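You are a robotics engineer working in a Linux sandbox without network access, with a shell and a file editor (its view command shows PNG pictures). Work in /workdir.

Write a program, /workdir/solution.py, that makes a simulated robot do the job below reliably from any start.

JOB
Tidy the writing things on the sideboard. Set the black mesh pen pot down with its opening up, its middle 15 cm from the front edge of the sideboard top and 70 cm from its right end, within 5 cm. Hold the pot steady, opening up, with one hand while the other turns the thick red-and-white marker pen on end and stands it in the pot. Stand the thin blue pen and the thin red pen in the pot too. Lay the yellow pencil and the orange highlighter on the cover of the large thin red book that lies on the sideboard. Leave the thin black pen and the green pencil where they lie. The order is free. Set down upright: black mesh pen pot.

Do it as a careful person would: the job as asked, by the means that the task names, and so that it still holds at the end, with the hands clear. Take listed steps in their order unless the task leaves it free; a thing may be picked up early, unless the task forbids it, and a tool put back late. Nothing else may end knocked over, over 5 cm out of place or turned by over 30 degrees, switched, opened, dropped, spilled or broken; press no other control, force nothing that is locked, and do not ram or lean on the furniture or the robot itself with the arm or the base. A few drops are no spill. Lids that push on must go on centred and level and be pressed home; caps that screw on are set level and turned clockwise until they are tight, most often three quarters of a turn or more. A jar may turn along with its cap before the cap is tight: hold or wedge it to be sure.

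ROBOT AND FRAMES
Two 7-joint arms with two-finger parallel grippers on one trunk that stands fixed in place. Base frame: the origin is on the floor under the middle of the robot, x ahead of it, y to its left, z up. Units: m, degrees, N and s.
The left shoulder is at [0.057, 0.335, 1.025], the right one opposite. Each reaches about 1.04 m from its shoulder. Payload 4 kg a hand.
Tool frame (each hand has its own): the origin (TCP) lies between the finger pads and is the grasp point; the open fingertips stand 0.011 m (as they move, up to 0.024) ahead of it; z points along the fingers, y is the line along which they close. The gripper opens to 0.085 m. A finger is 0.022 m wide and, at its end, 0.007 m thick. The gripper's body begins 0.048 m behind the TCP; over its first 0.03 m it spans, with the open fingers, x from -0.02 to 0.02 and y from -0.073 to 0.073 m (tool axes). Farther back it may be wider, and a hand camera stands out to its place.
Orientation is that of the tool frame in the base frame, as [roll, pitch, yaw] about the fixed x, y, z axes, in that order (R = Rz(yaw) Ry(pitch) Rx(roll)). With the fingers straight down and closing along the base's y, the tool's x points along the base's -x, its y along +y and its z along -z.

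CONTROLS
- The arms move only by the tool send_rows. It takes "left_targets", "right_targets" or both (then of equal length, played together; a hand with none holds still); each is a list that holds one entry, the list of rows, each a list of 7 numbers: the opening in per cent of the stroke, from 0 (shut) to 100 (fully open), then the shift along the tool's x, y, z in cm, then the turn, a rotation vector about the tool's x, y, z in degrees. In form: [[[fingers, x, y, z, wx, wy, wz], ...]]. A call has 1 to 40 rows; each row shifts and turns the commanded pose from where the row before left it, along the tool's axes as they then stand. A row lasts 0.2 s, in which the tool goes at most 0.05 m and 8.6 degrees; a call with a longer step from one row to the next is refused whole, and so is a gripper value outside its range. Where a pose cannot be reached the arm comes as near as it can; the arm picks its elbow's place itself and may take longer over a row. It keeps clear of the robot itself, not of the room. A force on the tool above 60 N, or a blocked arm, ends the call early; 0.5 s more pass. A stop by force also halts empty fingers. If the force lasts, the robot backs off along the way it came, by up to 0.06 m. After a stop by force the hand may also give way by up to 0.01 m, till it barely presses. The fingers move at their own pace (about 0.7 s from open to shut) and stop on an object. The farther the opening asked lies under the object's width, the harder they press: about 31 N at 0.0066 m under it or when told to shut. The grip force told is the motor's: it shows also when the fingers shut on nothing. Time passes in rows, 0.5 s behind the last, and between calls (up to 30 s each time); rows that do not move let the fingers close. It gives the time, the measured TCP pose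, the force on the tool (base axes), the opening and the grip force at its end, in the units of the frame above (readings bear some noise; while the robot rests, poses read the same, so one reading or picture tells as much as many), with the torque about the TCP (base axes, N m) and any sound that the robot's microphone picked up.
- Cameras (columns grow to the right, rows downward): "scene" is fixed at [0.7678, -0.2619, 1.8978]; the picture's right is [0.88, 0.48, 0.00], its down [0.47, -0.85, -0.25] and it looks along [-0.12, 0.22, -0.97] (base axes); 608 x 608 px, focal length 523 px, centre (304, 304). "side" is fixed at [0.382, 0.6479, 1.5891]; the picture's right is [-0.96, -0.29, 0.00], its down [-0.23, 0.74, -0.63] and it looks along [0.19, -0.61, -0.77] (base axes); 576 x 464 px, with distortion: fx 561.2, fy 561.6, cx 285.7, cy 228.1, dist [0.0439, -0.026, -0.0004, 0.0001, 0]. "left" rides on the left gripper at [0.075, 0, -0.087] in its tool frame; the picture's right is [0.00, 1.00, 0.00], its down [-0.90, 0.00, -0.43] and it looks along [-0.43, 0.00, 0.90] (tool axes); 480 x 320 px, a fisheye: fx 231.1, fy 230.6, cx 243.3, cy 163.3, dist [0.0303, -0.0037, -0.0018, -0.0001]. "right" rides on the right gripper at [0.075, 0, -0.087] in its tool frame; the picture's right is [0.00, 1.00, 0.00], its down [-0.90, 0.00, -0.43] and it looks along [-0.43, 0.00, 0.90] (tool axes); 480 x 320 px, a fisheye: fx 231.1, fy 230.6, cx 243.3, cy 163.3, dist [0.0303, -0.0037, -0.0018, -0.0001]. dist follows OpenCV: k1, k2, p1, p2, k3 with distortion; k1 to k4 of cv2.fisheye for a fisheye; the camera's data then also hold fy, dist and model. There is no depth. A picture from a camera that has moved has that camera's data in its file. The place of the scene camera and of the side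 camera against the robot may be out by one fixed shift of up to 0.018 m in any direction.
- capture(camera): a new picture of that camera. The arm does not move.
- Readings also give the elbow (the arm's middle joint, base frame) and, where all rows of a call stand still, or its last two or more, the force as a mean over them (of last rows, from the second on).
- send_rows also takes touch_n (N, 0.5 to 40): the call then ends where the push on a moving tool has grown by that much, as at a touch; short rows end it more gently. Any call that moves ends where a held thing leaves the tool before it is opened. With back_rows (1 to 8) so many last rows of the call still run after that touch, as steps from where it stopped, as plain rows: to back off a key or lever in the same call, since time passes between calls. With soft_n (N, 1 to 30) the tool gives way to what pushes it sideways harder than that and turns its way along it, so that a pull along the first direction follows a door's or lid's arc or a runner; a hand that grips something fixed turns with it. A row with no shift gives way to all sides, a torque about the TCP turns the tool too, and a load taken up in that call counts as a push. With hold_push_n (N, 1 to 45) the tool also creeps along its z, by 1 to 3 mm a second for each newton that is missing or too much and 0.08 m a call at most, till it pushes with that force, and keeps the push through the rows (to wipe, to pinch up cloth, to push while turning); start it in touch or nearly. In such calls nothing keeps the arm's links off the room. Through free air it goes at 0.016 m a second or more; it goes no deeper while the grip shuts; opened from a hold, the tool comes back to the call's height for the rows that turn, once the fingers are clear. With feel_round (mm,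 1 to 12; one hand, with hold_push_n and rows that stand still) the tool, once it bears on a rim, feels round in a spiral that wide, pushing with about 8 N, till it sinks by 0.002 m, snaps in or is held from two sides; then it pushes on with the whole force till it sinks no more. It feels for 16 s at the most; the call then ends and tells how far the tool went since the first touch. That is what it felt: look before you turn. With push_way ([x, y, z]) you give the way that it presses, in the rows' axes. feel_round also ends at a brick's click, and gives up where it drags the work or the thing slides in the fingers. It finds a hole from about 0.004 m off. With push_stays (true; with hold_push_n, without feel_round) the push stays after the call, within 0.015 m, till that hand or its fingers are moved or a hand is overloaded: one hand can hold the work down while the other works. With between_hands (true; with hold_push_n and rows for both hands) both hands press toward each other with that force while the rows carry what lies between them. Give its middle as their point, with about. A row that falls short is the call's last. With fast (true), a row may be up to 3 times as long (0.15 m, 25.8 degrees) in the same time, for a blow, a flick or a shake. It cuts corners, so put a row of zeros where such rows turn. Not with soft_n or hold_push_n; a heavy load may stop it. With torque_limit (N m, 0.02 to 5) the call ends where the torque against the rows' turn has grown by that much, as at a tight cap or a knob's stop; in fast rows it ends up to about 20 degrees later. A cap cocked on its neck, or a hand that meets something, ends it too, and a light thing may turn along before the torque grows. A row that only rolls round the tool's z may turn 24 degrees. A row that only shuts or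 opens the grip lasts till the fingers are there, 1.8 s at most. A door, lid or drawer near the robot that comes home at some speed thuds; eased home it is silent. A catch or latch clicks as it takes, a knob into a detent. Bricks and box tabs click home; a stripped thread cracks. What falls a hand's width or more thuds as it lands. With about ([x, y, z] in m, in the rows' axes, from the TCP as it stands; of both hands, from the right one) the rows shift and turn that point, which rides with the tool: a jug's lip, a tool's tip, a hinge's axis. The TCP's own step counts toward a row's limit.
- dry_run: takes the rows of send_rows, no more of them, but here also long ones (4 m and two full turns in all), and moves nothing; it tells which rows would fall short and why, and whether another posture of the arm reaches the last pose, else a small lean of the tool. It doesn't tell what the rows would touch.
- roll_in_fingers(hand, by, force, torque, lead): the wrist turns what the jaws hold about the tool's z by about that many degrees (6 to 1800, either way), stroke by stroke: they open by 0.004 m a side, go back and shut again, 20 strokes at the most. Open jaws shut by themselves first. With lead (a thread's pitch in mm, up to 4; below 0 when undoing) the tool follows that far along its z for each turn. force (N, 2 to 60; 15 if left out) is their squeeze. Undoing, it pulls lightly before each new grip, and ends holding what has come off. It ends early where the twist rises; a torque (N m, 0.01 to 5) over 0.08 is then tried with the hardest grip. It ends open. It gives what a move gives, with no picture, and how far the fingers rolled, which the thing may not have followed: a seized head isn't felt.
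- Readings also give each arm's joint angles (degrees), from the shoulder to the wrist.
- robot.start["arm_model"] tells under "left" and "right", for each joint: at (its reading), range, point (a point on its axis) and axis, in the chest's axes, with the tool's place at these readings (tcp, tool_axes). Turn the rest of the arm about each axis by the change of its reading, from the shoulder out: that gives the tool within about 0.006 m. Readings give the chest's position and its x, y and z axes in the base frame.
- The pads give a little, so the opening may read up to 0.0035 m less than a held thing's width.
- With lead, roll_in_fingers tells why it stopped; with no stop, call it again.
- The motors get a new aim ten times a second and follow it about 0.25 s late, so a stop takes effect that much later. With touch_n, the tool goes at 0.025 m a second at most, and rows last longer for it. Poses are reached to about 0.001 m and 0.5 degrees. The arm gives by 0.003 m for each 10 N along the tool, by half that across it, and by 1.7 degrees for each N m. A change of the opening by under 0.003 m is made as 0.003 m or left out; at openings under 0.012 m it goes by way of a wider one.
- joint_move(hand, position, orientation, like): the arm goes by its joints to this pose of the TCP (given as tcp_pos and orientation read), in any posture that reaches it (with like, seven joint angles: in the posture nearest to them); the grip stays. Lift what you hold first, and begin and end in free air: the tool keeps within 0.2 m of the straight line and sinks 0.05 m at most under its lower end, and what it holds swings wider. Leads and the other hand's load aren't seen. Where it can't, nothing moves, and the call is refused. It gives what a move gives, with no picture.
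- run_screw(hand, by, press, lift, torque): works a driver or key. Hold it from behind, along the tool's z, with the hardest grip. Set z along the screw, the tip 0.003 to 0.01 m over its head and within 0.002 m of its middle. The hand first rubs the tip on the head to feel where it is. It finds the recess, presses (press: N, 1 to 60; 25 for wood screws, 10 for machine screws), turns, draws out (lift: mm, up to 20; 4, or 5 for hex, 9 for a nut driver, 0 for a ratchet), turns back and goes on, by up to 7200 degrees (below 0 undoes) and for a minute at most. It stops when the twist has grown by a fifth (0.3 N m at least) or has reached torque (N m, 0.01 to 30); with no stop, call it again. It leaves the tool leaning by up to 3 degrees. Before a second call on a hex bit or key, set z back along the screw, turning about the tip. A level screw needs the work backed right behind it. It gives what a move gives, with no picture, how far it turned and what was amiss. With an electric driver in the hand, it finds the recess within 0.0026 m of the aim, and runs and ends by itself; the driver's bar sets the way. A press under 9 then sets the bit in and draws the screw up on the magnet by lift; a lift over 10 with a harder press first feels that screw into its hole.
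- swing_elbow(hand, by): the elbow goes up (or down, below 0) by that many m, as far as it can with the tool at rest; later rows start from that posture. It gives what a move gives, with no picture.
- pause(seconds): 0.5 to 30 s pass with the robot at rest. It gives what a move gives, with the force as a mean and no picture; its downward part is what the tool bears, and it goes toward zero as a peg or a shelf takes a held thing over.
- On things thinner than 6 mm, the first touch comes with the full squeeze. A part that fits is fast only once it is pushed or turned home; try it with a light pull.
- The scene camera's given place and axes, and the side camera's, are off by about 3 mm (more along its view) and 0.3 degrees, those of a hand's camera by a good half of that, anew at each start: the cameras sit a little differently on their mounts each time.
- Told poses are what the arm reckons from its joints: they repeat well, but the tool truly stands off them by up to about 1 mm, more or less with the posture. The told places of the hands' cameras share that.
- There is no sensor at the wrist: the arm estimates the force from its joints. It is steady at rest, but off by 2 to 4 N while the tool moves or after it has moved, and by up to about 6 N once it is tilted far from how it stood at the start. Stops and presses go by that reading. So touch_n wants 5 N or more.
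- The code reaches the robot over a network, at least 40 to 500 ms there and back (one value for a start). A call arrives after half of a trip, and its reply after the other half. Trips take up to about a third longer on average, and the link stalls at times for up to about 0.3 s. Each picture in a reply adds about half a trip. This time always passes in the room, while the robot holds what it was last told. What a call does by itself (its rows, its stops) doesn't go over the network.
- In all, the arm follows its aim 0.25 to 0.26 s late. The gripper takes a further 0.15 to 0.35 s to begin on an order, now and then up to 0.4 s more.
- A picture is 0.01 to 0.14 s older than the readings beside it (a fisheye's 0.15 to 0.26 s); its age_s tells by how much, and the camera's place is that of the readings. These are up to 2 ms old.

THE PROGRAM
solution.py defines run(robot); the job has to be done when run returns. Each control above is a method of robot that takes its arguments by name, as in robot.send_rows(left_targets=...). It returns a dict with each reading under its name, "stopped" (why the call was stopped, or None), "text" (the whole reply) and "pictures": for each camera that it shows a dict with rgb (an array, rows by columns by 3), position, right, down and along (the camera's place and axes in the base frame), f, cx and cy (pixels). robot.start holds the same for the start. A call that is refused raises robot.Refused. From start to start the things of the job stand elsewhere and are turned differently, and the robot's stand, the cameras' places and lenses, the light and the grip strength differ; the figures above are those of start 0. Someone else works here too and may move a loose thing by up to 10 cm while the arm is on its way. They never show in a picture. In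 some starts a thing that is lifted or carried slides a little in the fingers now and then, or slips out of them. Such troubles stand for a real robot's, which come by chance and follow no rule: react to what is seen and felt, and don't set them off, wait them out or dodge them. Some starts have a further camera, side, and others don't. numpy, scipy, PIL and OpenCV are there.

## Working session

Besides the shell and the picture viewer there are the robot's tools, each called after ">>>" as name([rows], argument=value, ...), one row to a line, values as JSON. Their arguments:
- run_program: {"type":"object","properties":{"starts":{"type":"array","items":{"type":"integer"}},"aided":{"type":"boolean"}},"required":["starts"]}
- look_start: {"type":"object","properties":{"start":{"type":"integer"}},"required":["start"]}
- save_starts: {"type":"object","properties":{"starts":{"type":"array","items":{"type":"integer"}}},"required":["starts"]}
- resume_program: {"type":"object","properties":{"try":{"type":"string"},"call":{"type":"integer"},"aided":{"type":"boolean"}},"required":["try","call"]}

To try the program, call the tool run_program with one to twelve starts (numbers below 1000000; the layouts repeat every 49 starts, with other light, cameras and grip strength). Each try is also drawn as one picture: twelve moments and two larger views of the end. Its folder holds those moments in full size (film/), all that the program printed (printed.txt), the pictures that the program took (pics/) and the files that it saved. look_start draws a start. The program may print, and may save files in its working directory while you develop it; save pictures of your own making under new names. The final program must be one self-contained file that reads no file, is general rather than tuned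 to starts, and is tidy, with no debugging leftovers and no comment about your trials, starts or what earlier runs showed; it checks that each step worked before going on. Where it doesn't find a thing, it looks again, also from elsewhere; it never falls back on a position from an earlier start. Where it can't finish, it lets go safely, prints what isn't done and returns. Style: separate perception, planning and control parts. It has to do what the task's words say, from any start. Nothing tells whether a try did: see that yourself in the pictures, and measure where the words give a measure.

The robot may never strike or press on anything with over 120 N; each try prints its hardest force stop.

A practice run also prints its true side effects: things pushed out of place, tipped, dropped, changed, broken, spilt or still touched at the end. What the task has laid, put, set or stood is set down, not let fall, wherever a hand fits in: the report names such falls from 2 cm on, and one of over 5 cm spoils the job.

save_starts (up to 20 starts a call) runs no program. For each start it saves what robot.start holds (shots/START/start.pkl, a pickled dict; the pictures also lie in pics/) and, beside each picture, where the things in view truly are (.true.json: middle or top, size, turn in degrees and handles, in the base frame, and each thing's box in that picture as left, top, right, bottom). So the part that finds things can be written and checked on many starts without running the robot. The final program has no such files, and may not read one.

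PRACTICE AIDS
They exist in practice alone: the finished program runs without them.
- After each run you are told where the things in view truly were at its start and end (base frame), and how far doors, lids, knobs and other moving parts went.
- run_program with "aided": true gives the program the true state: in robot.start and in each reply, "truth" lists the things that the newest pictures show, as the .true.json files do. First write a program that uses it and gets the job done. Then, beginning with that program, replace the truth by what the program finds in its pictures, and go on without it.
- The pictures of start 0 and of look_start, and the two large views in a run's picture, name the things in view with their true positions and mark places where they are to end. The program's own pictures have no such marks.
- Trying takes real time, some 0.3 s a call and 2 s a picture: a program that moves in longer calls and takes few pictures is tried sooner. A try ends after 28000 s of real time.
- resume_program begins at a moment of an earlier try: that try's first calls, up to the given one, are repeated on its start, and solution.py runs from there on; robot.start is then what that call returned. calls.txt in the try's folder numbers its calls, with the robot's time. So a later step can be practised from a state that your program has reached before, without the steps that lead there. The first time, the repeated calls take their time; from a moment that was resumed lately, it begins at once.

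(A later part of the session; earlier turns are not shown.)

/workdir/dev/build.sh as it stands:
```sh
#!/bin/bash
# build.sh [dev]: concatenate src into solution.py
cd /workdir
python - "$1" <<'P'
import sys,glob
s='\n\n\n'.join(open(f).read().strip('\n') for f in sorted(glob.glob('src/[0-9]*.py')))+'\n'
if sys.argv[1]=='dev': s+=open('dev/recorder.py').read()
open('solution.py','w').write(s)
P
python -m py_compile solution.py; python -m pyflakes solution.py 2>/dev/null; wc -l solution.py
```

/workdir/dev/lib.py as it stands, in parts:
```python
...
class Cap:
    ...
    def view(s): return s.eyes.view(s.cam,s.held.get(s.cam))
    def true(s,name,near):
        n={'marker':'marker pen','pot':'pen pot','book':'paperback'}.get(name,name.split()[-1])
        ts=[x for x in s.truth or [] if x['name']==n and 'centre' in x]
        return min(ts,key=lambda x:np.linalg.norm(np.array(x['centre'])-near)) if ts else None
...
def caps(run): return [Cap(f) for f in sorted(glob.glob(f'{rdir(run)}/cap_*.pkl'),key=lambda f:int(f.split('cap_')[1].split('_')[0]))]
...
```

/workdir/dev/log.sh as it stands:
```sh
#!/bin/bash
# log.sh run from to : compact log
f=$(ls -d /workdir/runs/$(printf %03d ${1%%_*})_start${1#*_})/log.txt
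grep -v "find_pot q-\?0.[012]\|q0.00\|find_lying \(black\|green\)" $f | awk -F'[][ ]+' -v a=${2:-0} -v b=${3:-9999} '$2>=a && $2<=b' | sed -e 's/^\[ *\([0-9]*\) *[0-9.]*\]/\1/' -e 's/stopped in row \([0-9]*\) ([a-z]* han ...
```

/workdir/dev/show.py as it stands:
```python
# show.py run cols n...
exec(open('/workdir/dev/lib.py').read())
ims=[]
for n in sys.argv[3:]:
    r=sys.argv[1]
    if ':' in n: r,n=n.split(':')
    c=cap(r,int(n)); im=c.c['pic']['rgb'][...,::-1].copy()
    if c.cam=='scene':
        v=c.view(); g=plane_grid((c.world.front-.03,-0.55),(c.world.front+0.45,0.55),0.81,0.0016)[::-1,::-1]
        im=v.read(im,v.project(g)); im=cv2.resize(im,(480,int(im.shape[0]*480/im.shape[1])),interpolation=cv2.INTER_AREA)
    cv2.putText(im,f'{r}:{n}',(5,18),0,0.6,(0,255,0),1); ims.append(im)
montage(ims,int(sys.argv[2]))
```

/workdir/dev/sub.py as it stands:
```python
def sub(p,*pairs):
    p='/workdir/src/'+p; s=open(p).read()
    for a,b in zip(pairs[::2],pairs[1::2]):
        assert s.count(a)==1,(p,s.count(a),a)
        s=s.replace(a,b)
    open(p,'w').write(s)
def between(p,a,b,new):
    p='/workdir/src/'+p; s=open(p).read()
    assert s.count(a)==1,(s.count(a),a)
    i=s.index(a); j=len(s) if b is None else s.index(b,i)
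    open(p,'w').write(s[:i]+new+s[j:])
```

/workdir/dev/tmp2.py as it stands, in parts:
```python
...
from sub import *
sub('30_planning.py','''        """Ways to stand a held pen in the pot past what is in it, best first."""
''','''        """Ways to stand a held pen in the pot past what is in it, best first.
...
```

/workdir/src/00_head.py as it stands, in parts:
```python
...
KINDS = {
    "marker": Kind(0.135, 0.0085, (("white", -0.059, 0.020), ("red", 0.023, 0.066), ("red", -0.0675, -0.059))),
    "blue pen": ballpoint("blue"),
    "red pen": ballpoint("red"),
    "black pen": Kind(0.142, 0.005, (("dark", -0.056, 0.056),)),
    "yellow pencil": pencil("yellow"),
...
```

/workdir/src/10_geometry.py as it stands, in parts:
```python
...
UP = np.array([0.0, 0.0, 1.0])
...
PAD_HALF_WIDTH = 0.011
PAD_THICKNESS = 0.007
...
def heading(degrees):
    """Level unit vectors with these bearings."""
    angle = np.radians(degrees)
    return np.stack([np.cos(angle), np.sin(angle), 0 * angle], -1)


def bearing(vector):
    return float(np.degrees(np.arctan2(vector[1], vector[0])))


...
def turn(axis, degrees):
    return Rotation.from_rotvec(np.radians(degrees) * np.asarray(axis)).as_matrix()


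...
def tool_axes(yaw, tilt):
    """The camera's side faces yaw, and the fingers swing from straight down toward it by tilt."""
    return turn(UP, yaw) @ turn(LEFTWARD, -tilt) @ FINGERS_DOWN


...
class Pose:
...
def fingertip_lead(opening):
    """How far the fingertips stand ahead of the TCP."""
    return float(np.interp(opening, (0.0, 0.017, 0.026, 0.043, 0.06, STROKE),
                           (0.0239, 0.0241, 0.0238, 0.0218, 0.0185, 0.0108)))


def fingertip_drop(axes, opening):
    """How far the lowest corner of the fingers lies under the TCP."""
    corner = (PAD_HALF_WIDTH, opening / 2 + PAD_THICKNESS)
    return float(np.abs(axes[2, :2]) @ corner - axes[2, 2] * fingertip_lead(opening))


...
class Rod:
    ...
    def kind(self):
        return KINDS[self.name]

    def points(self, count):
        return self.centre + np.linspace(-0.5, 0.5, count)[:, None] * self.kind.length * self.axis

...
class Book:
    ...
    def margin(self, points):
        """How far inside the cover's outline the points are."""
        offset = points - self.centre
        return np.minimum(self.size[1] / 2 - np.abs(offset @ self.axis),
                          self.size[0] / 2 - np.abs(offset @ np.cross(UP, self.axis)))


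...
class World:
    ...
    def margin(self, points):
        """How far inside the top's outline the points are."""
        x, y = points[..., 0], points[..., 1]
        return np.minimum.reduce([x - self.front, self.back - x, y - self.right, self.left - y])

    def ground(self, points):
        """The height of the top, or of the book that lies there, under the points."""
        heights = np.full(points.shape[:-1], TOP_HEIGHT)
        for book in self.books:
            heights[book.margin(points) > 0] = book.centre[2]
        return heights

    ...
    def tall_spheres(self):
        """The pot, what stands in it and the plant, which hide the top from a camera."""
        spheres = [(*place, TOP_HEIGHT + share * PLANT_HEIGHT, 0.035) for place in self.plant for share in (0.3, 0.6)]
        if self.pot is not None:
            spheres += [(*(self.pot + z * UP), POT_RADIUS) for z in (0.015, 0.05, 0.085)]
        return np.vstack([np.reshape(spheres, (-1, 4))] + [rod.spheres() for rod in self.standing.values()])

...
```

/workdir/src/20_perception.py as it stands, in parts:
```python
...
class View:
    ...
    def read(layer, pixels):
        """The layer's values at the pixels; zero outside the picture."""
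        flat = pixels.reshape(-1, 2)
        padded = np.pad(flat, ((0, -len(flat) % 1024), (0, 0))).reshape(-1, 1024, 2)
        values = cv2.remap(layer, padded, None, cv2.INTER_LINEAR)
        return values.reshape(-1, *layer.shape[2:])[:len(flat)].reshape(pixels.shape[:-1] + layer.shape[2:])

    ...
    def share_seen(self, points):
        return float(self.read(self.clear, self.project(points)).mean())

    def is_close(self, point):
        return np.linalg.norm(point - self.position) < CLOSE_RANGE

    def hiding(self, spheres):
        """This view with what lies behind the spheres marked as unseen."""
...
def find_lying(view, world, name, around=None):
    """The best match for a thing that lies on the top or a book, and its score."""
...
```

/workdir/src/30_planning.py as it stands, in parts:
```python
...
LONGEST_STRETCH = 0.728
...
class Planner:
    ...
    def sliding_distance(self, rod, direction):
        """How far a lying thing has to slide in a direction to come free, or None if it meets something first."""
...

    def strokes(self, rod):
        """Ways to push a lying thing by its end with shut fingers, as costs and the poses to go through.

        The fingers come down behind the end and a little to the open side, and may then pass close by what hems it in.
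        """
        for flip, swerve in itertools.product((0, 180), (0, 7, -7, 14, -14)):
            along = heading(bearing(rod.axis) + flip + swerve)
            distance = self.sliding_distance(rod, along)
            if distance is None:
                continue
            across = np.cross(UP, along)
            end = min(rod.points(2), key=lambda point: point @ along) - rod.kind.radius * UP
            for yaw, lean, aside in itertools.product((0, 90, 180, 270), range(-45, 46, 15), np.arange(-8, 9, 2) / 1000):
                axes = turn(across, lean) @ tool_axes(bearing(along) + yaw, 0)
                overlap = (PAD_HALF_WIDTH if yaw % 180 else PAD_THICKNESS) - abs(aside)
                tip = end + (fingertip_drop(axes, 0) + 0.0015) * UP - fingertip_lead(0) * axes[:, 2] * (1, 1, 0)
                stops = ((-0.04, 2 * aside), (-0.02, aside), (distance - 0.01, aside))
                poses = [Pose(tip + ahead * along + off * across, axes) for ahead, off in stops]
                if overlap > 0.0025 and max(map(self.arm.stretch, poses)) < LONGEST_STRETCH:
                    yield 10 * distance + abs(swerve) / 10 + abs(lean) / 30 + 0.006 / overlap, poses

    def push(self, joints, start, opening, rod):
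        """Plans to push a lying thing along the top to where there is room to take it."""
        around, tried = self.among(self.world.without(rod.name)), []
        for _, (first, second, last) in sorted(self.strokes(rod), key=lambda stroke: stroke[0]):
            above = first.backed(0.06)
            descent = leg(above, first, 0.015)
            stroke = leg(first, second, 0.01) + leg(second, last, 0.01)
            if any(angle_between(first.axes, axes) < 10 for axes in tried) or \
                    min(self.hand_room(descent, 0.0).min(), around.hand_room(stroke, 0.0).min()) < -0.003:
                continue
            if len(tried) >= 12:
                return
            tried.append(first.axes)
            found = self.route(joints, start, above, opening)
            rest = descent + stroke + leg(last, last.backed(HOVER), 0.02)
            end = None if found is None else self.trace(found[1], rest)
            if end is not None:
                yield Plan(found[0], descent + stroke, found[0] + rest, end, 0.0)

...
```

>>> run_program(starts=[222,223,224,226], aided=true)

```text
start 222: the program ran to its end; ended at 393 s after 164 calls; force stops 0; side effects: none; picture: runs/018_start222/film.png
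truly, at the start (base frame, m): pen pot middle [0.688, 0.212, 0.849], turned -100.0 degrees; sideboard top top [0.638, 0.07, 0.8], turned -90.0 degrees; marker pen middle [0.532, -0.026, 0.809], turned -176.0 degrees; pen middle [0.52, 0.35, 0.805], turned 0.0 degrees; pen middle [0.564, 0.255, 0.805], turned -37.0 degrees; pencil middle [0.557, -0.145, 0.804], turned -162.0 degrees; paperback middle [0.63, -0.35, 0.817], turned -63.0 degrees; highlighter middle [0.79, -0.218, 0.808], turned -80.0 degrees
truly, at the end (base frame, m): pen pot middle [0.688, 0.212, 0.849], turned -100.0 degrees; sideboard top top [0.638, 0.07, 0.8], turned -90.0 degrees; marker pen middle [0.532, -0.026, 0.809], turned -176.0 degrees; pen middle [0.52, 0.35, 0.805], turned 0.0 degrees; pen middle [0.564, 0.255, 0.805], turned -37.0 degrees; pencil middle [0.635, -0.333, 0.826], turned -126.0 degrees; paperback middle [0.631, -0.354, 0.817], turned -63.0 degrees; highlighter middle [0.632, -0.418, 0.83], turned 11.0 degrees; paperback middle [0.631, -0.354, 0.806], turned 89.0 degrees
Setback: the yellow pencil is not where it was
Setback: the yellow pencil is not where it was
Not done: stand the marker in the pot; stand the blue pen in the pot; stand the red pen in the pot; set the pot in its place
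cpu 114 calls 164 goal [0.577 0.062] depth 0.418 len 1.403

start 223: the program ran to its end; ended at 343 s after 151 calls; force stops 0; side effects: none; picture: runs/018_start223/film.png
truly, at the start (base frame, m): pen pot middle [0.783, 0.227, 0.849], turned 37.0 degrees; sideboard top top [0.738, 0.07, 0.8], turned -90.0 degrees; marker pen middle [0.656, -0.029, 0.809], turned 13.0 degrees; pen middle [0.62, 0.363, 0.805], turned 0.0 degrees; pen middle [0.639, 0.27, 0.805], turned 98.0 degrees; pencil middle [0.605, -0.156, 0.804], turned -11.0 degrees; paperback middle [0.73, -0.35, 0.817], turned -63.0 degrees; highlighter middle [0.815, 0.103, 0.808], turned -39.0 degrees
truly, at the end (base frame, m): pen pot middle [0.783, 0.227, 0.849], turned 37.0 degrees; sideboard top top [0.738, 0.07, 0.8], turned -90.0 degrees; marker pen middle [0.656, -0.029, 0.809], turned 13.0 degrees; pen middle [0.62, 0.363, 0.805], turned 0.0 degrees; pen middle [0.639, 0.27, 0.805], turned 98.0 degrees; pencil middle [0.723, -0.307, 0.826], turned -36.0 degrees; paperback middle [0.73, -0.35, 0.817], turned -62.0 degrees; highlighter middle [0.714, -0.351, 0.83], turned -39.0 degrees
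truly, parts that move: top sideboard drawer slides from 0 (shut) to 308 (open) mm: 0 at the start, 0 to 0 on the way, 0 at the end
Setback: the right hand has no way to go on
wedge setback the right hand has no way to go on
Not done: stand the marker in the pot; stand the blue pen in the pot; stand the red pen in the pot; set the pot in its place
cpu 65 calls 151 goal [0.679 0.068] depth 0.417 len 1.402

start 224: the program ran to its end; ended at 364 s after 171 calls; force stops 0; side effects: none; picture: runs/018_start224/film.png
truly, at the start (base frame, m): pen pot middle [0.778, 0.301, 0.849], turned 93.0 degrees; sideboard top top [0.738, 0.12, 0.8], turned -90.0 degrees; marker pen middle [0.641, 0.026, 0.809], turned 152.0 degrees; pen middle [0.607, 0.438, 0.805], turned -93.0 degrees; pen middle [0.635, 0.318, 0.805], turned -157.0 degrees; pencil middle [0.65, -0.07, 0.804], turned 0.0 degrees; paperback middle [0.73, -0.3, 0.817], turned -63.0 degrees; highlighter middle [0.808, 0.0, 0.808], turned -33.0 degrees
truly, at the end (base frame, m): pen pot middle [0.778, 0.301, 0.849], turned 93.0 degrees; sideboard top top [0.738, 0.12, 0.8], turned -90.0 degrees; marker pen middle [0.641, 0.026, 0.809], turned 152.0 degrees; pen middle [0.607, 0.438, 0.805], turned -93.0 degrees; pen middle [0.635, 0.318, 0.805], turned -157.0 degrees; pencil middle [0.724, -0.267, 0.826], turned 44.0 degrees; paperback middle [0.73, -0.302, 0.817], turned 82.0 degrees; highlighter middle [0.733, -0.344, 0.83], turned 11.0 degrees
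truly, parts that move: top sideboard drawer slides from 0 (shut) to 308 (open) mm: 0 at the start, 0 to 0 on the way, 0 at the end; right sideboard door turns from 0 (shut) to 108 (open) degrees: 0 at the start, 0 to 0 on the way, 0 at the end
Setback: the right hand has no way to go on
Not done: stand the marker in the pot; stand the blue pen in the pot; stand the red pen in the pot; set the pot in its place
cpu 76 calls 170 goal [0.68  0.116] depth 0.419 len 1.401

start 226: the program ran to its end; ended at 419 s after 181 calls; force stops 0; side effects: none; picture: runs/018_start226/film.png
truly, at the start (base frame, m): pen pot middle [0.804, 0.214, 0.849], turned -28.0 degrees; sideboard top top [0.738, 0.07, 0.8], turned -90.0 degrees; marker pen middle [0.658, -0.029, 0.809], turned -4.0 degrees; pen middle [0.638, 0.336, 0.805], turned -26.0 degrees; pen middle [0.661, 0.28, 0.805], turned 0.0 degrees; pencil middle [0.597, -0.129, 0.804], turned -162.0 degrees; paperback middle [0.73, -0.35, 0.817], turned -63.0 degrees; highlighter middle [0.834, 0.089, 0.808], turned 177.0 degrees
truly, at the end (base frame, m): pen pot middle [0.804, 0.214, 0.849], turned -28.0 degrees; sideboard top top [0.738, 0.07, 0.8], turned -90.0 degrees; marker pen middle [0.658, -0.029, 0.809], turned -4.0 degrees; pen middle [0.638, 0.336, 0.805], turned -26.0 degrees; pen middle [0.661, 0.28, 0.805], turned 0.0 degrees; pencil middle [0.73, -0.324, 0.826], turned -124.0 degrees; paperback middle [0.73, -0.35, 0.817], turned -63.0 degrees; highlighter middle [0.732, -0.406, 0.83], turned -166.0 degrees
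truly, parts that move: top sideboard drawer slides from 0 (shut) to 308 (open) mm: 0 at the start, 0 to 0 on the way, 0 at the end; right sideboard door turns from 0 (shut) to 108 (open) degrees: 0 at the start, 0 to 0 on the way, 0 at the end
Setback: the right hand has no way to go on
Setback: the yellow pencil is not where it was
Setback: the right hand has no way to go on
Not done: stand the marker in the pot; stand the blue pen in the pot; stand the red pen in the pot; set the pot in its place
cpu 111 calls 180 goal [0.678 0.072] depth 0.418 len 1.400
```

```bash
cd /workdir && for s in 222 223 224 226; do echo "== $s"; bash dev/log.sh 18_$s | grep -E "WEDGED|> (push|grasp|lay_on|shift|push_free)|SETBACK|feel|TOUCH" | cut -c1-150; done
```

```text
== 222
25 > grasp right cost 0.0 open 0.024 held [0. 0. 0.02] [ 1. -0. 0.] roll 0
27 r 7 5 [ 0.651 -0.167 0.824] w 0.0237 F [-0.9, -0.5, 1.0] q [11 53 -9 65 8 63 -2] TOUCH7
27 feel short 0.1
36 r 11 5 [ 0.591 -0.173 0.825] w 0.0073 F [0.8, -1.1, 0.9] q [ 11 46 -10 81 8 54 -3] TOUCH9
36 feel short 0.6
43 WEDGED yellow pencil 0.002980163456176528
47 > lay_on_book yellow pencil 4.2 
47 > shift_aside yellow pencil 4.2 
47 > lay_on_book yellow pencil inf 
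47 > shift_aside yellow pencil inf 
47 > push_free yellow pencil 
48 > push right yellow pencil 
50 < SETBACK push the yellow pencil is not where it was
50 < SETBACK push_free the yellow pencil is not where it was
54 > lay_on_book yellow pencil 4.2 
54 > shift_aside yellow pencil 4.2 
54 > lay_on_book yellow pencil inf 
54 > shift_aside yellow pencil inf 
54 > push_free yellow pencil 
55 > push right yellow pencil 
57 < SETBACK push the yellow pencil is not where it was
57 < SETBACK push_free the yellow pencil is not where it was
61 > lay_on_book yellow pencil 4.2 
61 > shift_aside yellow pencil 4.2 
61 > lay_on_book yellow pencil inf 
61 > shift_aside yellow pencil inf 
61 > push_free yellow pencil 
62 > push right yellow pencil 
73 > lay_on_book yellow pencil 4.2 
80 > grasp right cost 0.3 open 0.024 held [ 0.015 -0. 0.02 ] [-1. -0. 0.] roll 0
82 r 7 5 [ 0.472 -0.232 0.824] w 0.0239 F [0.3, -1.3, 1.8] q [ 8 33 -8 108 6 39 -10] TOUCH7
82 feel short 0.0
91 r 11 5 [ 0.623 -0.345 0.847] w 0.0075 F [-0.3, -1.7, 0.9] q [-11 46 -18 77 16 59 45] TOUCH9
91 feel short 0.7
105 > grasp right cost 1.8 open 0.033 held [ 0. -0. 0.022] [0.951 0. 0.309] roll -10
107 r 7 5 [ 0.782 -0.212 0.829] w 0.0333 F [-2.2, -2.6, 1.0] q [ 18 65 1 40 20 68 -105] TOUCH7
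107 feel short -0.1
116 r 11 5 [ 0.602 -0.175 0.829] w 0.0161 F [-1.0, -1.8, 1.1] q [-11 44 -34 100 32 26 -30] TOUCH8
116 feel short -0.1
123 WEDGED highlighter -0.0192610475343251
128 > lay_on_book highlighter 4.2 
128 > shift_aside highlighter 4.2 
128 > lay_on_book highlighter inf 
128 > shift_aside highlighter inf 
128 > push_free highlighter 
129 > push right highlighter 
140 > lay_on_book highlighter 4.2 
147 > grasp right cost 0.2 open 0.033 held [ 0. -0. 0.018] [ 0.951 -0. 0.309] roll 0
149 r 6 5 [ 0.733 -0.185 0.826] w 0.0328 F [-0.5, -2.9, 0.7] q [10 51 -4 71 6 40 -6] TOUCH6
149 feel short 0.0
158 r 11 5 [ 0.627 -0.419 0.849] w 0.0156 F [-0.5, -2.9, 0.2] q [-20 38 -12 95 1 30 22] TOUCH10
158 feel short 1.4
== 223
23 > grasp right cost 0.0 open 0.024 held [0. 0. 0.02] [-1. -0. 0.] roll 0
25 r 7 5 [ 0.612 -0.157 0.824] w 0.0244 F [0.9, -0.6, 1.0] q [ 14 49 -6 74 5 57 -32] TOUCH7
25 feel short -0.4
34 r 11 5 [ 0.701 -0.158 0.824] w 0.0073 F [1.3, -0.8, 0.2] q [ 11 61 -11 48 11 72 -1] TOUCH9
34 feel short -0.2
41 WEDGED yellow pencil -0.010256071547709092
45 > lay_on_book yellow pencil 4.2 
48 < SETBACK pick the right hand has no way to go on
48 < SETBACK lay_on_book the right hand has no way to go on
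52 > lay_on_book yellow pencil 4.2 
52 > shift_aside yellow pencil 4.2 
52 > lay_on_book yellow pencil inf 
52 > shift_aside yellow pencil inf 
52 > push_free yellow pencil 
53 > push right yellow pencil 
64 > lay_on_book yellow pencil 4.2 
64 > shift_aside yellow pencil 4.2 
64 > lay_on_book yellow pencil inf 
64 > shift_aside yellow pencil inf 
64 > push_free yellow pencil 
65 > push right yellow pencil 
76 > lay_on_book yellow pencil 4.2 
83 > grasp right cost 0.7 open 0.018 held [ 0. -0. 0.023] [-0.951 0. -0.309] roll 0
85 r 7 5 [ 0.823 -0.186 0.826] w 0.0182 F [2.2, -0.8, 0.6] q [ 8 65 -10 42 12 56 -7] TOUCH7
85 feel short -1.0
94 r 11 5 [ 0.721 -0.307 0.848] w 0.0063 F [1.4, -1.6, -0.5] q [ 11 49 8 72 8 47 -48] TOUCH10
94 feel short -0.3
108 > grasp right cost 5.0 open 0.027 held [-0. 0. 0.03] [ 0.809 -0. 0.588] roll -20
110 r 7 5 [0.801 0.107 0.83 ] w 0.0267 F [-0.3, -1.4, -0.7] q [ 43 80 11 16 25 62 -95] TOUCH7
110 feel short -3.1
113 < SETBACK lay the right hand has no way to go on
119 r 11 5 [ 0.622 -0.107 0.829] w 0.0158 F [0.6, -3.1, -0.7] q [ 61 48 38 106 39 6 -123] TOUCH11
119 feel short -2.5
127 > lay_on_book highlighter 4.2 
134 > grasp right cost 0.2 open 0.033 held [ 0. -0. 0.018] [0.951 0. 0.309] roll 0
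136 r 7 5 [ 0.635 -0.107 0.825] w 0.0333 F [-0.1, -1.1, -0.1] q [ 28 49 -2 76 24 50 -83] TOUCH7
136 feel short -0.5
145 r 11 5 [ 0.709 -0.348 0.848] w 0.0155 F [-0.9, -1.7, 0.3] q [ 2 48 -5 75 22 46 -56] TOUCH9
145 feel short 0.3
== 224
23 > grasp right cost 0.0 open 0.024 held [0. 0. 0.02] [1. 0. 0.] roll 0
25 r 7 5 [ 0.657 -0.072 0.824] w 0.024 F [-0.5, -1.0, 1.2] q [ 20 58 -8 53 7 69 -28] TOUCH7
25 feel short 0.0
34 r 11 5 [ 0.675 -0.109 0.825] w 0.0072 F [-0.2, -0.2, 0.0] q [ 16 58 -10 54 10 67 -10] TOUCH9
34 feel short 0.6
41 WEDGED yellow pencil 0.012621196496262442
45 > lay_on_book yellow pencil 4.2 
48 < SETBACK pick the right hand has no way to go on
48 < SETBACK lay_on_book the right hand has no way to go on
52 > lay_on_book yellow pencil 4.2 
52 > shift_aside yellow pencil 4.2 
52 > lay_on_book yellow pencil inf 
52 > shift_aside yellow pencil inf 
52 > push_free yellow pencil 
53 > push right yellow pencil 
73 > lay_on_book yellow pencil 4.2 
80 > grasp right cost 0.5 open 0.024 held [0.014 0. 0.028] [-0.951 -0. -0.309] roll 0
82 r 7 5 [ 0.576 -0.185 0.826] w 0.024 F [-0.1, -0.8, -0.5] q [ 11 36 -7 106 14 21 -15] TOUCH7
82 feel short -0.5
91 r 11 5 [ 0.713 -0.277 0.848] w 0.0065 F [0.1, -2.0, 0.4] q [-15 52 -28 72 14 47 34] TOUCH10
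91 feel short 0.2
106 > grasp right cost 1.8 open 0.033 held [ 0. -0. 0.022] [0.707 0. 0.707] roll 0
108 r 7 5 [0.795 0.009 0.824] w 0.0329 F [0.5, -0.6, 2.7] q [ 40 78 1 25 45 68 -87] TOUCH7
108 feel short -1.7
117 r 11 5 [ 0.664 -0.112 0.825] w 0.0156 F [-1.8, -1.7, -1.6] q [ 63 63 65 112 54 -39 -93] TOUCH9
117 feel short 0.9
124 WEDGED highlighter 0.011136823892094229
134 > lay_on_book highlighter 4.2 
134 > shift_aside highlighter 4.2 
134 > lay_on_book highlighter inf 
134 > shift_aside highlighter inf 
134 > push_free highlighter 
135 > push right highlighter 
146 > lay_on_book highlighter 4.2 
153 > grasp right cost 0.2 open 0.033 held [ 0. -0. 0.018] [0.951 0. 0.309] roll 0
155 r 7 5 [ 0.57 -0.181 0.825] w 0.0329 F [0.5, -1.2, 0.0] q [ 15 36 -3 107 12 20 -18] TOUCH7
155 feel short -0.3
164 r 11 5 [ 0.726 -0.346 0.848] w 0.0156 F [0.0, -0.4, 0.0] q [ -9 48 -11 75 6 40 10] TOUCH9
164 feel short 1.0
== 226
23 > grasp right cost 0.0 open 0.024 held [0. 0. 0.02] [-1. -0. 0.] roll 0
25 r 7 5 [ 0.592 -0.127 0.823] w 0.0241 F [-0.2, -0.8, 3.0] q [ 15 48 -11 77 10 56 -10] TOUCH7
25 feel short -0.6
34 r 11 5 [ 0.71 -0.157 0.824] w 0.0072 F [-0.6, 0.6, 2.4] q [ 11 62 -10 44 9 74 -1] TOUCH9
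34 feel short -0.4
41 WEDGED yellow pencil -0.018972981990217255
45 > lay_on_book yellow pencil 4.2 
48 < SETBACK pick the right hand has no way to go on
48 < SETBACK lay_on_book the right hand has no way to go on
52 > lay_on_book yellow pencil 4.2 
52 > shift_aside yellow pencil 4.2 
52 > lay_on_book yellow pencil inf 
52 > shift_aside yellow pencil inf 
52 > push_free yellow pencil 
53 > push right yellow pencil 
55 < SETBACK push the yellow pencil is not where it was
55 < SETBACK push_free the yellow pencil is not where it was
65 > lay_on_book yellow pencil 4.2 
65 > shift_aside yellow pencil 4.2 
65 > lay_on_book yellow pencil inf 
65 > shift_aside yellow pencil inf 
65 > push_free yellow pencil 
66 > push right yellow pencil 
77 > lay_on_book yellow pencil 4.2 
84 > grasp right cost 0.3 open 0.024 held [0.015 0. 0.02 ] [ 1. -0. 0.] roll 0
86 r 7 5 [ 0.574 -0.234 0.824] w 0.0241 F [0.4, -0.1, 2.5] q [ 3 43 -12 88 11 50 7] TOUCH7
86 feel short -0.4
95 r 11 5 [ 0.719 -0.339 0.845] w 0.0067 F [1.1, -0.9, 1.4] q [ -7 60 -18 48 17 74 49] TOUCH10
95 feel short -0.5
109 > grasp right cost 1.3 open 0.033 held [0. 0. 0.022] [-0.707 0. -0.707] roll 0
111 r 7 5 [0.82 0.094 0.823] w 0.0328 F [0.7, 0.2, 3.4] q [ 37 73 -6 38 52 44 -71] TOUCH7
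111 feel short -3.3
120 r 11 5 [ 0.642 -0.16 0.824] w 0.0159 F [0.4, -1.3, 2.4] q [ 62 65 68 122 44 -51 -82] TOUCH9
120 feel short 0.1
127 WEDGED highlighter 0.03161429778705145
137 > lay_on_book highlighter 4.2 
137 > shift_aside highlighter 4.2 
137 > lay_on_book highlighter inf 
140 < SETBACK pick the right hand has no way to go on
140 < SETBACK lay_on_book the right hand has no way to go on
144 > lay_on_book highlighter 4.2 
144 > shift_aside highlighter 4.2 
144 > lay_on_book highlighter inf 
144 > shift_aside highlighter inf 
144 > push_free highlighter 
145 > push right highlighter 
156 > lay_on_book highlighter 4.2 
163 > grasp right cost 0.2 open 0.033 held [-0. -0. 0.018] [-0.951 -0. -0.309] roll 0
165 r 7 5 [ 0.574 -0.228 0.825] w 0.0328 F [-0.1, -1.6, 0.6] q [ 8 35 -3 109 2 18 2] TOUCH6
165 feel short -0.2
174 r 11 5 [ 0.728 -0.407 0.848] w 0.0159 F [-0.1, -0.8, 2.5] q [-14 49 -8 72 -2 43 26] TOUCH9
174 feel short 0.6
```

```bash
cd /workdir && export OMP_NUM_THREADS=1 && bash dev/log.sh 18_222 47 73 | grep -v "marker\|find_pot\|blue\|red pen"; bash dev/log.sh 18_223 44 76 | grep -v "marker\|find_pot\|blue\|red pen\|L high"; ls runs/018_start222/*.pkl runs/018_start223/*.pkl | xargs -n1 basename | tr '\n' ' '
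```

```text
47 capture scene
47 L yellow pencil q0.57 seen1.0 [ 0.597 -0.211 0.804] b11 d0 err[-8 -3 0] Tyaw-169 Ttilt72
47 L highlighter q0.91 seen1.0 [ 0.789 -0.22 0.808] b-80 d0 err[-1 -2 0] Tyaw-80 Ttilt0
47 > lay_on_book yellow pencil 4.2 
47 > shift_aside yellow pencil 4.2 
47 > lay_on_book yellow pencil inf 
47 > shift_aside yellow pencil inf 
47 > push_free yellow pencil 
48 > push right yellow pencil 
49 r 21 [ 0.723 -0.172 0.884] w 0.0 F [-1.3, -1.4, -0.2] q [ 15 62 6 34 -5 85 -91] 
50 capture right
50 L highlighter q0.91 seen1.0 [ 0.786 -0.22 0.808] b-81 d0 err[-4 -2 0] Tyaw-80 Ttilt0
50 L yellow pencil q0.22 seen1.0 [ 0.6 -0.206 0.804] b11 d0 err[-5 2 0] Tyaw-169 Ttilt72
50 < SETBACK push the yellow pencil is not where it was
50 < SETBACK push_free the yellow pencil is not where it was
51 r 21 [ 0.339 -0.351 1.1 ] w 0.0 F [0.2, -0.6, -0.5] q [ -8 -4 -3 101 0 84 5] 
52 r 1 [ 0.339 -0.351 1.1 ] w 0.04 F [-0.1, -0.3, -0.3] q [ -8 -4 -3 101 0 84 5] 
53 capture scene
53 L yellow pencil q0.57 seen1.0 [ 0.598 -0.211 0.804] b-169 d0 err[-7 -3 0] Tyaw-169 Ttilt72
53 L highlighter q0.91 seen1.0 [ 0.789 -0.22 0.808] b-80 d0 err[-1 -2 0] Tyaw-80 Ttilt0
54 capture scene
54 L yellow pencil q0.56 seen1.0 [ 0.597 -0.211 0.804] b11 d0 err[-8 -3 0] Tyaw-169 Ttilt72
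54 L highlighter q0.91 seen1.0 [ 0.789 -0.22 0.808] b-80 d0 err[-1 -2 0] Tyaw-80 Ttilt0
54 > lay_on_book yellow pencil 4.2 
54 > shift_aside yellow pencil 4.2 
54 > lay_on_book yellow pencil inf 
54 > shift_aside yellow pencil inf 
54 > push_free yellow pencil 
55 > push right yellow pencil 
56 r 21 [ 0.719 -0.172 0.884] w 0.0 F [0.0, -0.2, -0.3] q [ 15 61 5 36 -5 84 -91] 
57 capture right
57 L highlighter q0.92 seen1.0 [ 0.786 -0.218 0.808] b-81 d0 err[-4 0 0] Tyaw-80 Ttilt0
57 find_lying yellow pencil q0.18 
57 < SETBACK push the yellow pencil is not where it was
57 < SETBACK push_free the yellow pencil is not where it was
58 r 21 [ 0.338 -0.348 1.099] w 0.0 F [-0.4, -1.9, -1.1] q [ -8 -5 -3 101 0 83 4] 
59 r 1 [ 0.338 -0.348 1.099] w 0.04 F [-0.6, -1.6, -1.0] q [ -8 -5 -3 101 0 83 4] 
60 capture scene
60 L yellow pencil q0.57 seen1.0 [ 0.598 -0.211 0.804] b-169 d0 err[-7 -3 0] Tyaw-169 Ttilt72
60 L highlighter q0.91 seen1.0 [ 0.789 -0.22 0.808] b-80 d0 err[-1 -2 0] Tyaw-80 Ttilt0
61 capture scene
61 L yellow pencil q0.56 seen1.0 [ 0.598 -0.211 0.804] b-169 d0 err[-7 -3 0] Tyaw-169 Ttilt72
61 L highlighter q0.91 seen1.0 [ 0.789 -0.22 0.808] b-80 d0 err[-1 -2 0] Tyaw-80 Ttilt0
61 > lay_on_book yellow pencil 4.2 
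61 > shift_aside yellow pencil 4.2 
61 > lay_on_book yellow pencil inf 
61 > shift_aside yellow pencil inf 
61 > push_free yellow pencil 
62 > push right yellow pencil 
63 r 21 [ 0.719 -0.174 0.884] w 0.0 F [-0.3, -1.3, 0.1] q [ 14 61 5 36 -4 84 -91] 
64 capture right
64 L highlighter q0.92 seen1.0 [ 0.786 -0.218 0.808] b-80 d0 err[-4 0 0] Tyaw-80 Ttilt0
64 L yellow pencil q0.31 seen1.0 [ 0.596 -0.206 0.804] b10 d0 err[-9 2 0] Tyaw-169 Ttilt72
66 r 3 [ 0.718 -0.175 0.886] w 0.0 F [-1.0, -1.4, 0.2] q [ 15 60 5 38 -4 82 -91] 
67 r 21 9 [ 0.581 -0.205 0.825] w 0.0 F [0.7, -0.7, 0.8] q [ 15 43 3 85 -3 51 -90] 
68 r 5 [ 0.583 -0.204 0.91 ] w 0.0 F [0.4, -0.4, -0.4] q [ 15 37 2 79 -2 64 -91] 
69 capture right
69 L highlighter q0.92 seen1.0 [ 0.785 -0.22 0.808] b-80 d0 err[-5 -2 0] Tyaw-80 Ttilt0
69 L yellow pencil q0.68 seen1.0 [ 0.481 -0.228 0.804] b-171 d0 err[-10 -2 0] Tyaw-171 Ttilt69
70 r 19 [ 0.34 -0.349 1.101] w 0.0 F [0.1, 0.0, -0.5] q [ -6 -4 -2 100 0 84 4] 
71 r 1 [ 0.34 -0.349 1.101] w 0.04 F [-0.4, 0.0, -0.5] q [ -6 -4 -2 100 0 84 4] 
72 capture scene
72 L yellow pencil q0.78 seen1.0 [ 0.482 -0.23 0.804] b-171 d0 err[-9 -4 0] Tyaw-171 Ttilt69
72 L highlighter q0.91 seen1.0 [ 0.789 -0.22 0.808] b-80 d0 err[-1 -2 0] Tyaw-80 Ttilt0
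73 capture scene
73 L yellow pencil q0.78 seen1.0 [ 0.483 -0.23 0.804] b9 d0 err[-8 -4 0] Tyaw-171 Ttilt69
73 L highlighter q0.91 seen1.0 [ 0.789 -0.22 0.808] b-80 d0 err[-1 -2 0] Tyaw-80 Ttilt0
73 > lay_on_book yellow pencil 4.2 
44 capture scene
44 find_lying yellow pencil q0.13 
45 capture scene
45 find_lying yellow pencil q0.14 
45 > lay_on_book yellow pencil 4.2 
46 > pick right yellow pencil 
47 r 18 [ 0.7 -0.159 0.909] w 0.0241 F [1.1, -1.8, 0.4] q [ 11 57 -14 41 12 83 0] 
48 capture right
48 L yellow pencil q0.57 seen0.8 [ 0.718 -0.205 0.804] b11 d0 err[11 3 0] Tyaw11 Ttilt89
48 < SETBACK pick the right hand has no way to go on
48 < SETBACK lay_on_book the right hand has no way to go on
49 r 18 [ 0.34 -0.351 1.101] w 0.0241 F [0.6, 0.4, -1.5] q [-15 -4 -10 100 -1 84 6] 
50 r 1 [ 0.34 -0.35 1.101] w 0.0399 F [0.5, 0.5, -1.8] q [-15 -4 -10 100 -1 84 6] 
51 capture scene
51 find_lying yellow pencil q0.13 
52 capture scene
52 find_lying yellow pencil q0.14 
52 > lay_on_book yellow pencil 4.2 
52 > shift_aside yellow pencil 4.2 
52 > lay_on_book yellow pencil inf 
52 > shift_aside yellow pencil inf 
52 > push_free yellow pencil 
53 > push right yellow pencil 
54 r 24 [ 0.592 -0.215 0.886] w 0.0 F [0.0, -0.3, -0.4] q [ -2 43 -26 78 20 63 74] 
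55 capture right
55 L yellow pencil q0.64 seen1.0 [ 0.708 -0.207 0.804] b-170 d0 err[1 1 0] Tyaw11 Ttilt89
57 r 3 [ 0.582 -0.222 0.885] w 0.0 F [0.1, -2.2, -0.4] q [ -4 42 -28 81 21 62 79] 
58 r 21 9 [ 0.717 -0.186 0.825] w 0.0 F [-0.4, -0.5, 1.0] q [ 4 64 -25 44 22 76 85] 
59 r 5 [ 0.718 -0.186 0.91 ] w 0.0 F [0.5, -1.0, -1.2] q [ 6 61 -25 35 22 87 87] 
60 capture right
60 L yellow pencil q0.68 seen1.0 [ 0.762 -0.197 0.804] b-170 d0 err[-6 -1 0] Tyaw10 Ttilt90
61 r 24 [ 0.339 -0.348 1.099] w 0.0 F [0.9, 0.3, -0.4] q [-13 -4 -8 101 -1 83 5] 
62 r 1 [ 0.34 -0.348 1.099] w 0.0399 F [0.9, 0.3, -0.4] q [-13 -4 -8 101 -1 83 5] 
63 capture scene
63 L yellow pencil q0.27 seen1.0 [ 0.772 -0.193 0.804] b-171 d0 err[4 3 0] Tyaw10 Ttilt90
64 capture scene
64 L yellow pencil q0.27 seen1.0 [ 0.772 -0.193 0.804] b9 d0 err[4 3 0] Tyaw10 Ttilt90
64 > lay_on_book yellow pencil 4.2 
64 > shift_aside yellow pencil 4.2 
64 > lay_on_book yellow pencil inf 
64 > shift_aside yellow pencil inf 
64 > push_free yellow pencil 
65 > push right yellow pencil 
66 r 24 [ 0.635 -0.204 0.885] w 0.0 F [1.2, -0.3, 1.0] q [ 0 48 -26 67 20 69 75] 
67 capture right
67 L yellow pencil q0.70 seen1.0 [ 0.769 -0.195 0.804] b-170 d0 err[1 1 0] Tyaw10 Ttilt90
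69 r 3 [ 0.643 -0.206 0.885] w 0.0 F [-0.1, 0.6, 0.9] q [ 0 49 -25 65 20 70 76] 
70 r 16 9 [ 0.732 -0.195 0.825] w 0.0 F [0.6, -1.3, 0.1] q [ 5 66 -23 38 22 78 81] 
71 r 5 [ 0.733 -0.196 0.912] w 0.0 F [0.9, -0.5, 0.4] q [ 6 64 -23 28 20 91 83] 
72 capture right
72 L yellow pencil q0.86 seen1.0 [ 0.827 -0.185 0.804] b10 d0 err[3 1 0] Tyaw10 Ttilt90
73 r 23 [ 0.34 -0.349 1.099] w 0.0 F [1.4, -0.4, -0.3] q [-12 -4 -8 101 0 84 5] 
74 r 1 [ 0.34 -0.349 1.099] w 0.0399 F [1.4, -0.4, -0.4] q [-12 -4 -8 101 0 84 5] 
75 capture scene
75 L yellow pencil q0.47 seen1.0 [ 0.831 -0.184 0.804] b9 d0 err[7 2 0] Tyaw10 Ttilt90
76 capture scene
76 L yellow pencil q0.48 seen1.0 [ 0.83 -0.184 0.804] b-171 d0 err[6 2 0] Tyaw10 Ttilt90
76 > lay_on_book yellow pencil 4.2 
cap_004_left.pkl cap_007_right.pkl cap_009_scene.pkl cap_010_scene.pkl cap_013_right.pkl cap_017_right.pkl cap_021_right.pkl cap_025_right.pkl cap_033_right.pkl cap_039_right.pkl cap_046_scene.pkl cap_047_scene.pkl cap_050_right.pkl cap_053_scene.pkl cap_054_scene.pkl cap_057_right.pkl cap_060_scene.pkl cap_061_scene.pkl cap_064_right.pkl cap_069_right.pkl cap_072_scene.pkl cap_073_scene.pkl cap_076_right.pkl cap_080_right.pkl cap_088_right.pkl cap_094_right.pkl cap_097_scene.pkl cap_098_scene.pkl cap_101_right.pkl cap_105_right.pkl cap_113_right.pkl cap_119_right.pkl cap_127_scene.pkl cap_128_scene.pkl cap_131_right.pkl cap_136_right.pkl cap_139_scene.pkl cap_140_scene.pkl cap_143_right.pkl cap_147_right.pkl cap_155_right.pkl cap_161_right.pkl cap_164_scene.pkl cap_004_left.pkl cap_007_right.pkl cap_010_left.pkl cap_013_right.pkl cap_015_scene.pkl cap_016_scene.pkl cap_019_right.pkl cap_023_right.pkl cap_031_right.pkl cap_037_right.pkl cap_044_scene.pkl cap_045_scene.pkl cap_048_right.pkl cap_051_scene.pkl cap_052_scene.pkl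 cap_055_right.pkl cap_060_right.pkl cap_063_scene.pkl cap_064_scene.pkl cap_067_right.pkl cap_072_right.pkl cap_075_scene.pkl cap_076_scene.pkl cap_079_right.pkl cap_083_right.pkl cap_091_right.pkl cap_097_right.pkl cap_100_scene.pkl cap_101_scene.pkl cap_104_right.pkl cap_108_right.pkl cap_116_right.pkl cap_122_right.pkl cap_126_scene.pkl cap_127_scene.pkl cap_130_right.pkl cap_134_right.pkl cap_142_right.pkl cap_148_right.pkl cap_151_scene.pkl 
```

```bash
cd /workdir && export OMP_NUM_THREADS=1 && python dev/show.py 18_222 3 47 50 69 18_223:45 18_223:55 18_223:60 18_223:48 18_223:64 18_226:55
```

```text
(no output)
```

View /workdir/dev/m0.png

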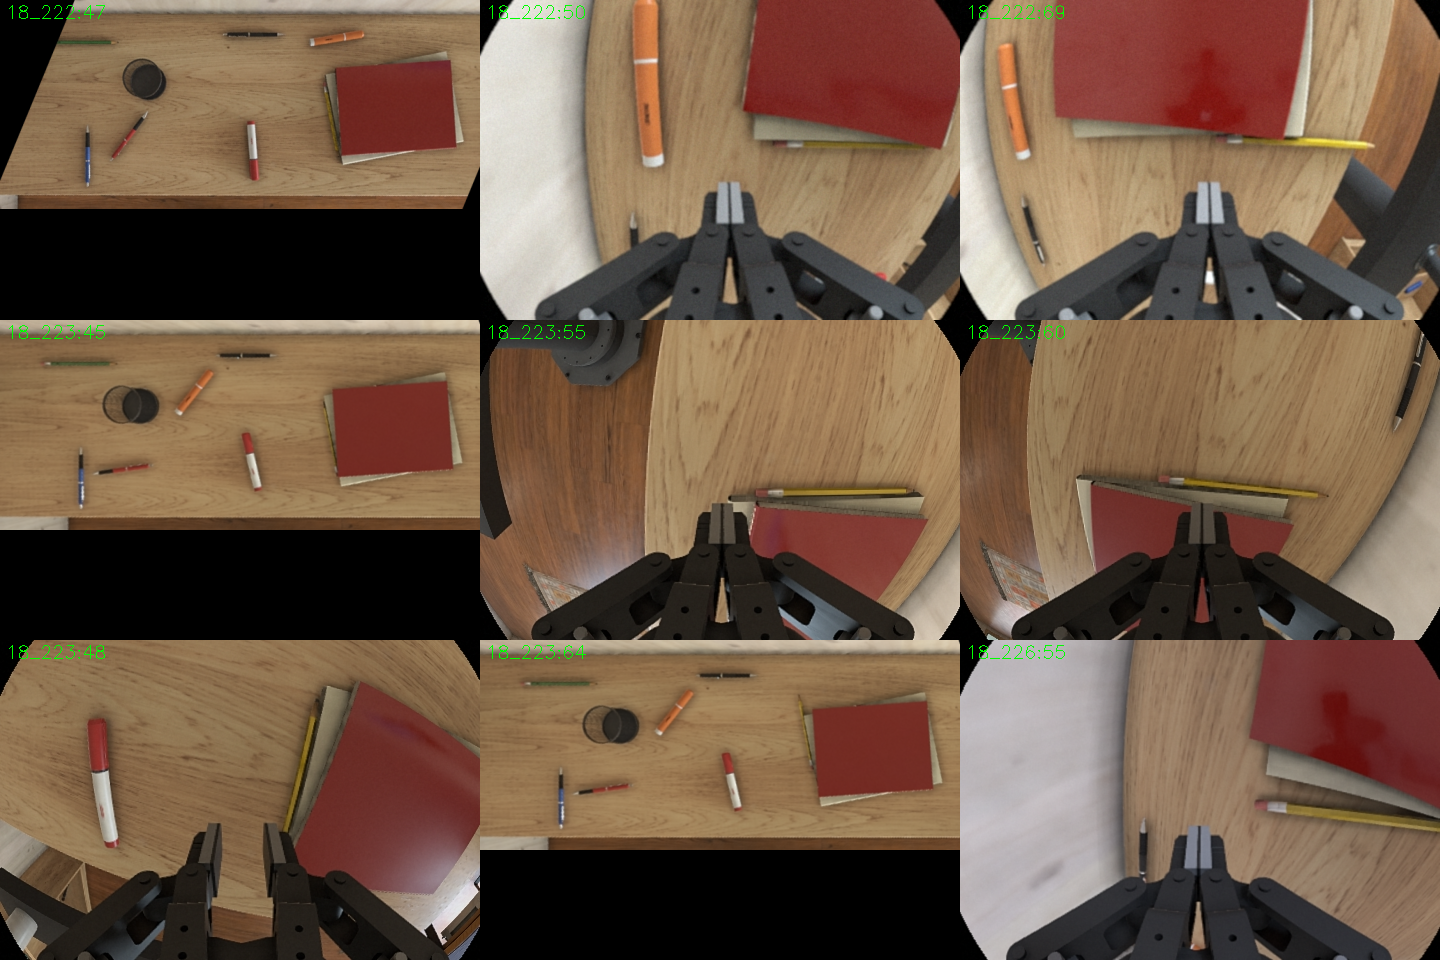

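```bash
cd /workdir && export OMP_NUM_THREADS=1 && cat > /tmp/e5.py <<'E'
exec(open('/workdir/dev/sub.py').read())
between('30_planning.py','    def strokes(self, rod):','    def push(self, joints','''    def strokes(self, rod):
        """Ways to push a lying thing by its end with shut fingers, as costs and the poses to go through.

        The fingers come down behind that end and a little to the open side, where the camera also sees best.
        """
        for flip, swerve in itertools.product((0, 180), (0, 7, -7, 14, -14)):
            along = heading(bearing(rod.axis) + flip + swerve)
            distance = self.sliding_distance(rod, along)
            if distance is None:
                continue
            across = np.cross(UP, along)
            end = min(rod.points(2), key=lambda point: point @ along) - rod.kind.radius * UP
            for yaw, lean in itertools.product((0, 90, 180, 270), range(-45, 46, 15)):
                axes = turn(across, lean) @ tool_axes(bearing(along) + yaw, 0)
                at_end = end + (fingertip_drop(axes, 0) + 0.0015) * UP - fingertip_lead(0) * axes[:, 2] * (1, 1, 0)
                half_width = PAD_HALF_WIDTH if yaw % 180 else PAD_THICKNESS
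                behind_book = self.world.ground(rod.centre + 0.05 * axes[:, 0]) > rod.centre[2]
                cost = 10 * distance + abs(swerve) / 10 + abs(lean) / 30 + behind_book
                for aside in np.linspace(0.003 - half_width, half_width - 0.003, 9):
                    stops = ((-0.04, 2 * aside), (-0.02, aside), (distance - 0.01, aside))
                    poses = [Pose(at_end + ahead * along + off * across, axes) for ahead, off in stops]
                    if max(map(self.arm.stretch, poses)) < LONGEST_STRETCH:
                        yield cost + 0.006 / (half_width - abs(aside)), poses

''')
sub('30_planning.py','''        """Plans to push a lying thing along the top to where there is room to take it."""''','''        """Plans to push a lying thing to where there is room to take it. The fingers pass close by what hems it in."""''')
E
python /tmp/e5.py; cat > dev/evedge.py <<'E'
exec(open('/workdir/dev/lib.py').read())
n=0
for d in sys.argv[1:]:
  for c in caps(d):
    if c.world.book is None or c.truth is None: continue
    v=c.view().hiding(c.world.tall_spheres()); w=c.world
    for name in KINDS:
        last=w.lying.get(name)
        if v.fisheye and last is not None and not v.is_close(last.centre) and 'inspect' not in c.stack: continue
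        if v.fisheye and last is None and 'inspect' not in c.stack: continue
        if last is not None and v.fisheye and w.margin(last.centre)>0.2: continue
        r,q=find_lying(v,w,name,last.centre if last is not None and v.fisheye else None); n+=1
        if r is not None and w.margin(r.centre)<0.006 and q>0.25:
            t=c.true(name,r.centre); e=-1 if t is None else np.linalg.norm(r.centre-t['centre'])
            print(d,c.f.split('cap_')[1],name,f'q{q:.2f} seen{v.share_seen(r.points(15)):.2f} m{w.margin(r.centre)*1000:.0f} err{e*1000:.0f}',flush=True)
print(n)
E
timeout 570 python dev/evedge.py 17_213 17_210 17_211 17_212 17_214 17_215 17_216 17_217 17_218 17_219
```

```text
17_213 009_scene.pkl yellow pencil q0.71 seen1.00 m-4 err7
17_213 010_scene.pkl yellow pencil q0.71 seen1.00 m6 err5
17_213 013_right.pkl yellow pencil q0.98 seen1.00 m2 err3
17_213 016_scene.pkl yellow pencil q0.71 seen1.00 m6 err5
17_213 019_right.pkl yellow pencil q0.97 seen1.00 m2 err3
17_213 022_scene.pkl yellow pencil q0.71 seen1.00 m6 err5
17_213 025_right.pkl yellow pencil q0.97 seen1.00 m3 err2
17_213 028_right.pkl yellow pencil q0.96 seen1.00 m2 err3
17_213 031_scene.pkl yellow pencil q0.71 seen1.00 m6 err5
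17_213 042_scene.pkl yellow pencil q0.71 seen1.00 m6 err5
17_213 059_scene.pkl yellow pencil q0.71 seen1.00 m6 err6
17_213 075_scene.pkl yellow pencil q0.70 seen1.00 m6 err6
17_213 078_left.pkl blue pen q0.27 seen0.20 m-4 err148
17_213 087_left.pkl yellow pencil q0.37 seen1.00 m4 err5
17_213 090_right.pkl yellow pencil q0.94 seen1.00 m2 err3
17_213 094_right.pkl yellow pencil q0.84 seen1.00 m2 err3
17_213 122_scene.pkl yellow pencil q0.71 seen1.00 m6 err5
17_213 125_right.pkl yellow pencil q0.99 seen1.00 m4 err5
17_213 129_right.pkl yellow pencil q0.99 seen1.00 m4 err7
17_212 165_left.pkl blue pen q0.26 seen0.20 m2 err170
17_214 168_left.pkl blue pen q0.26 seen0.40 m-4 err165
17_215 106_scene.pkl marker q0.29 seen0.28 m-3 err706
17_215 144_scene.pkl marker q0.27 seen0.33 m5 err699
17_215 161_scene.pkl marker q0.29 seen0.28 m-3 err706
17_215 191_scene.pkl marker q0.27 seen0.33 m5 err700
17_218 031_right.pkl marker q0.26 seen0.33 m2 err136
17_218 182_left.pkl blue pen q0.25 seen0.20 m3 err191
17_219 168_left.pkl blue pen q0.25 seen0.40 m5 err169
1249
```

```bash
cd /workdir && export OMP_NUM_THREADS=1 && bash dev/build.sh dev && (nohup python dev/fake.py > dev/fake_a.txt 2>&1 &)
```

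```text
2167 solution.py
```

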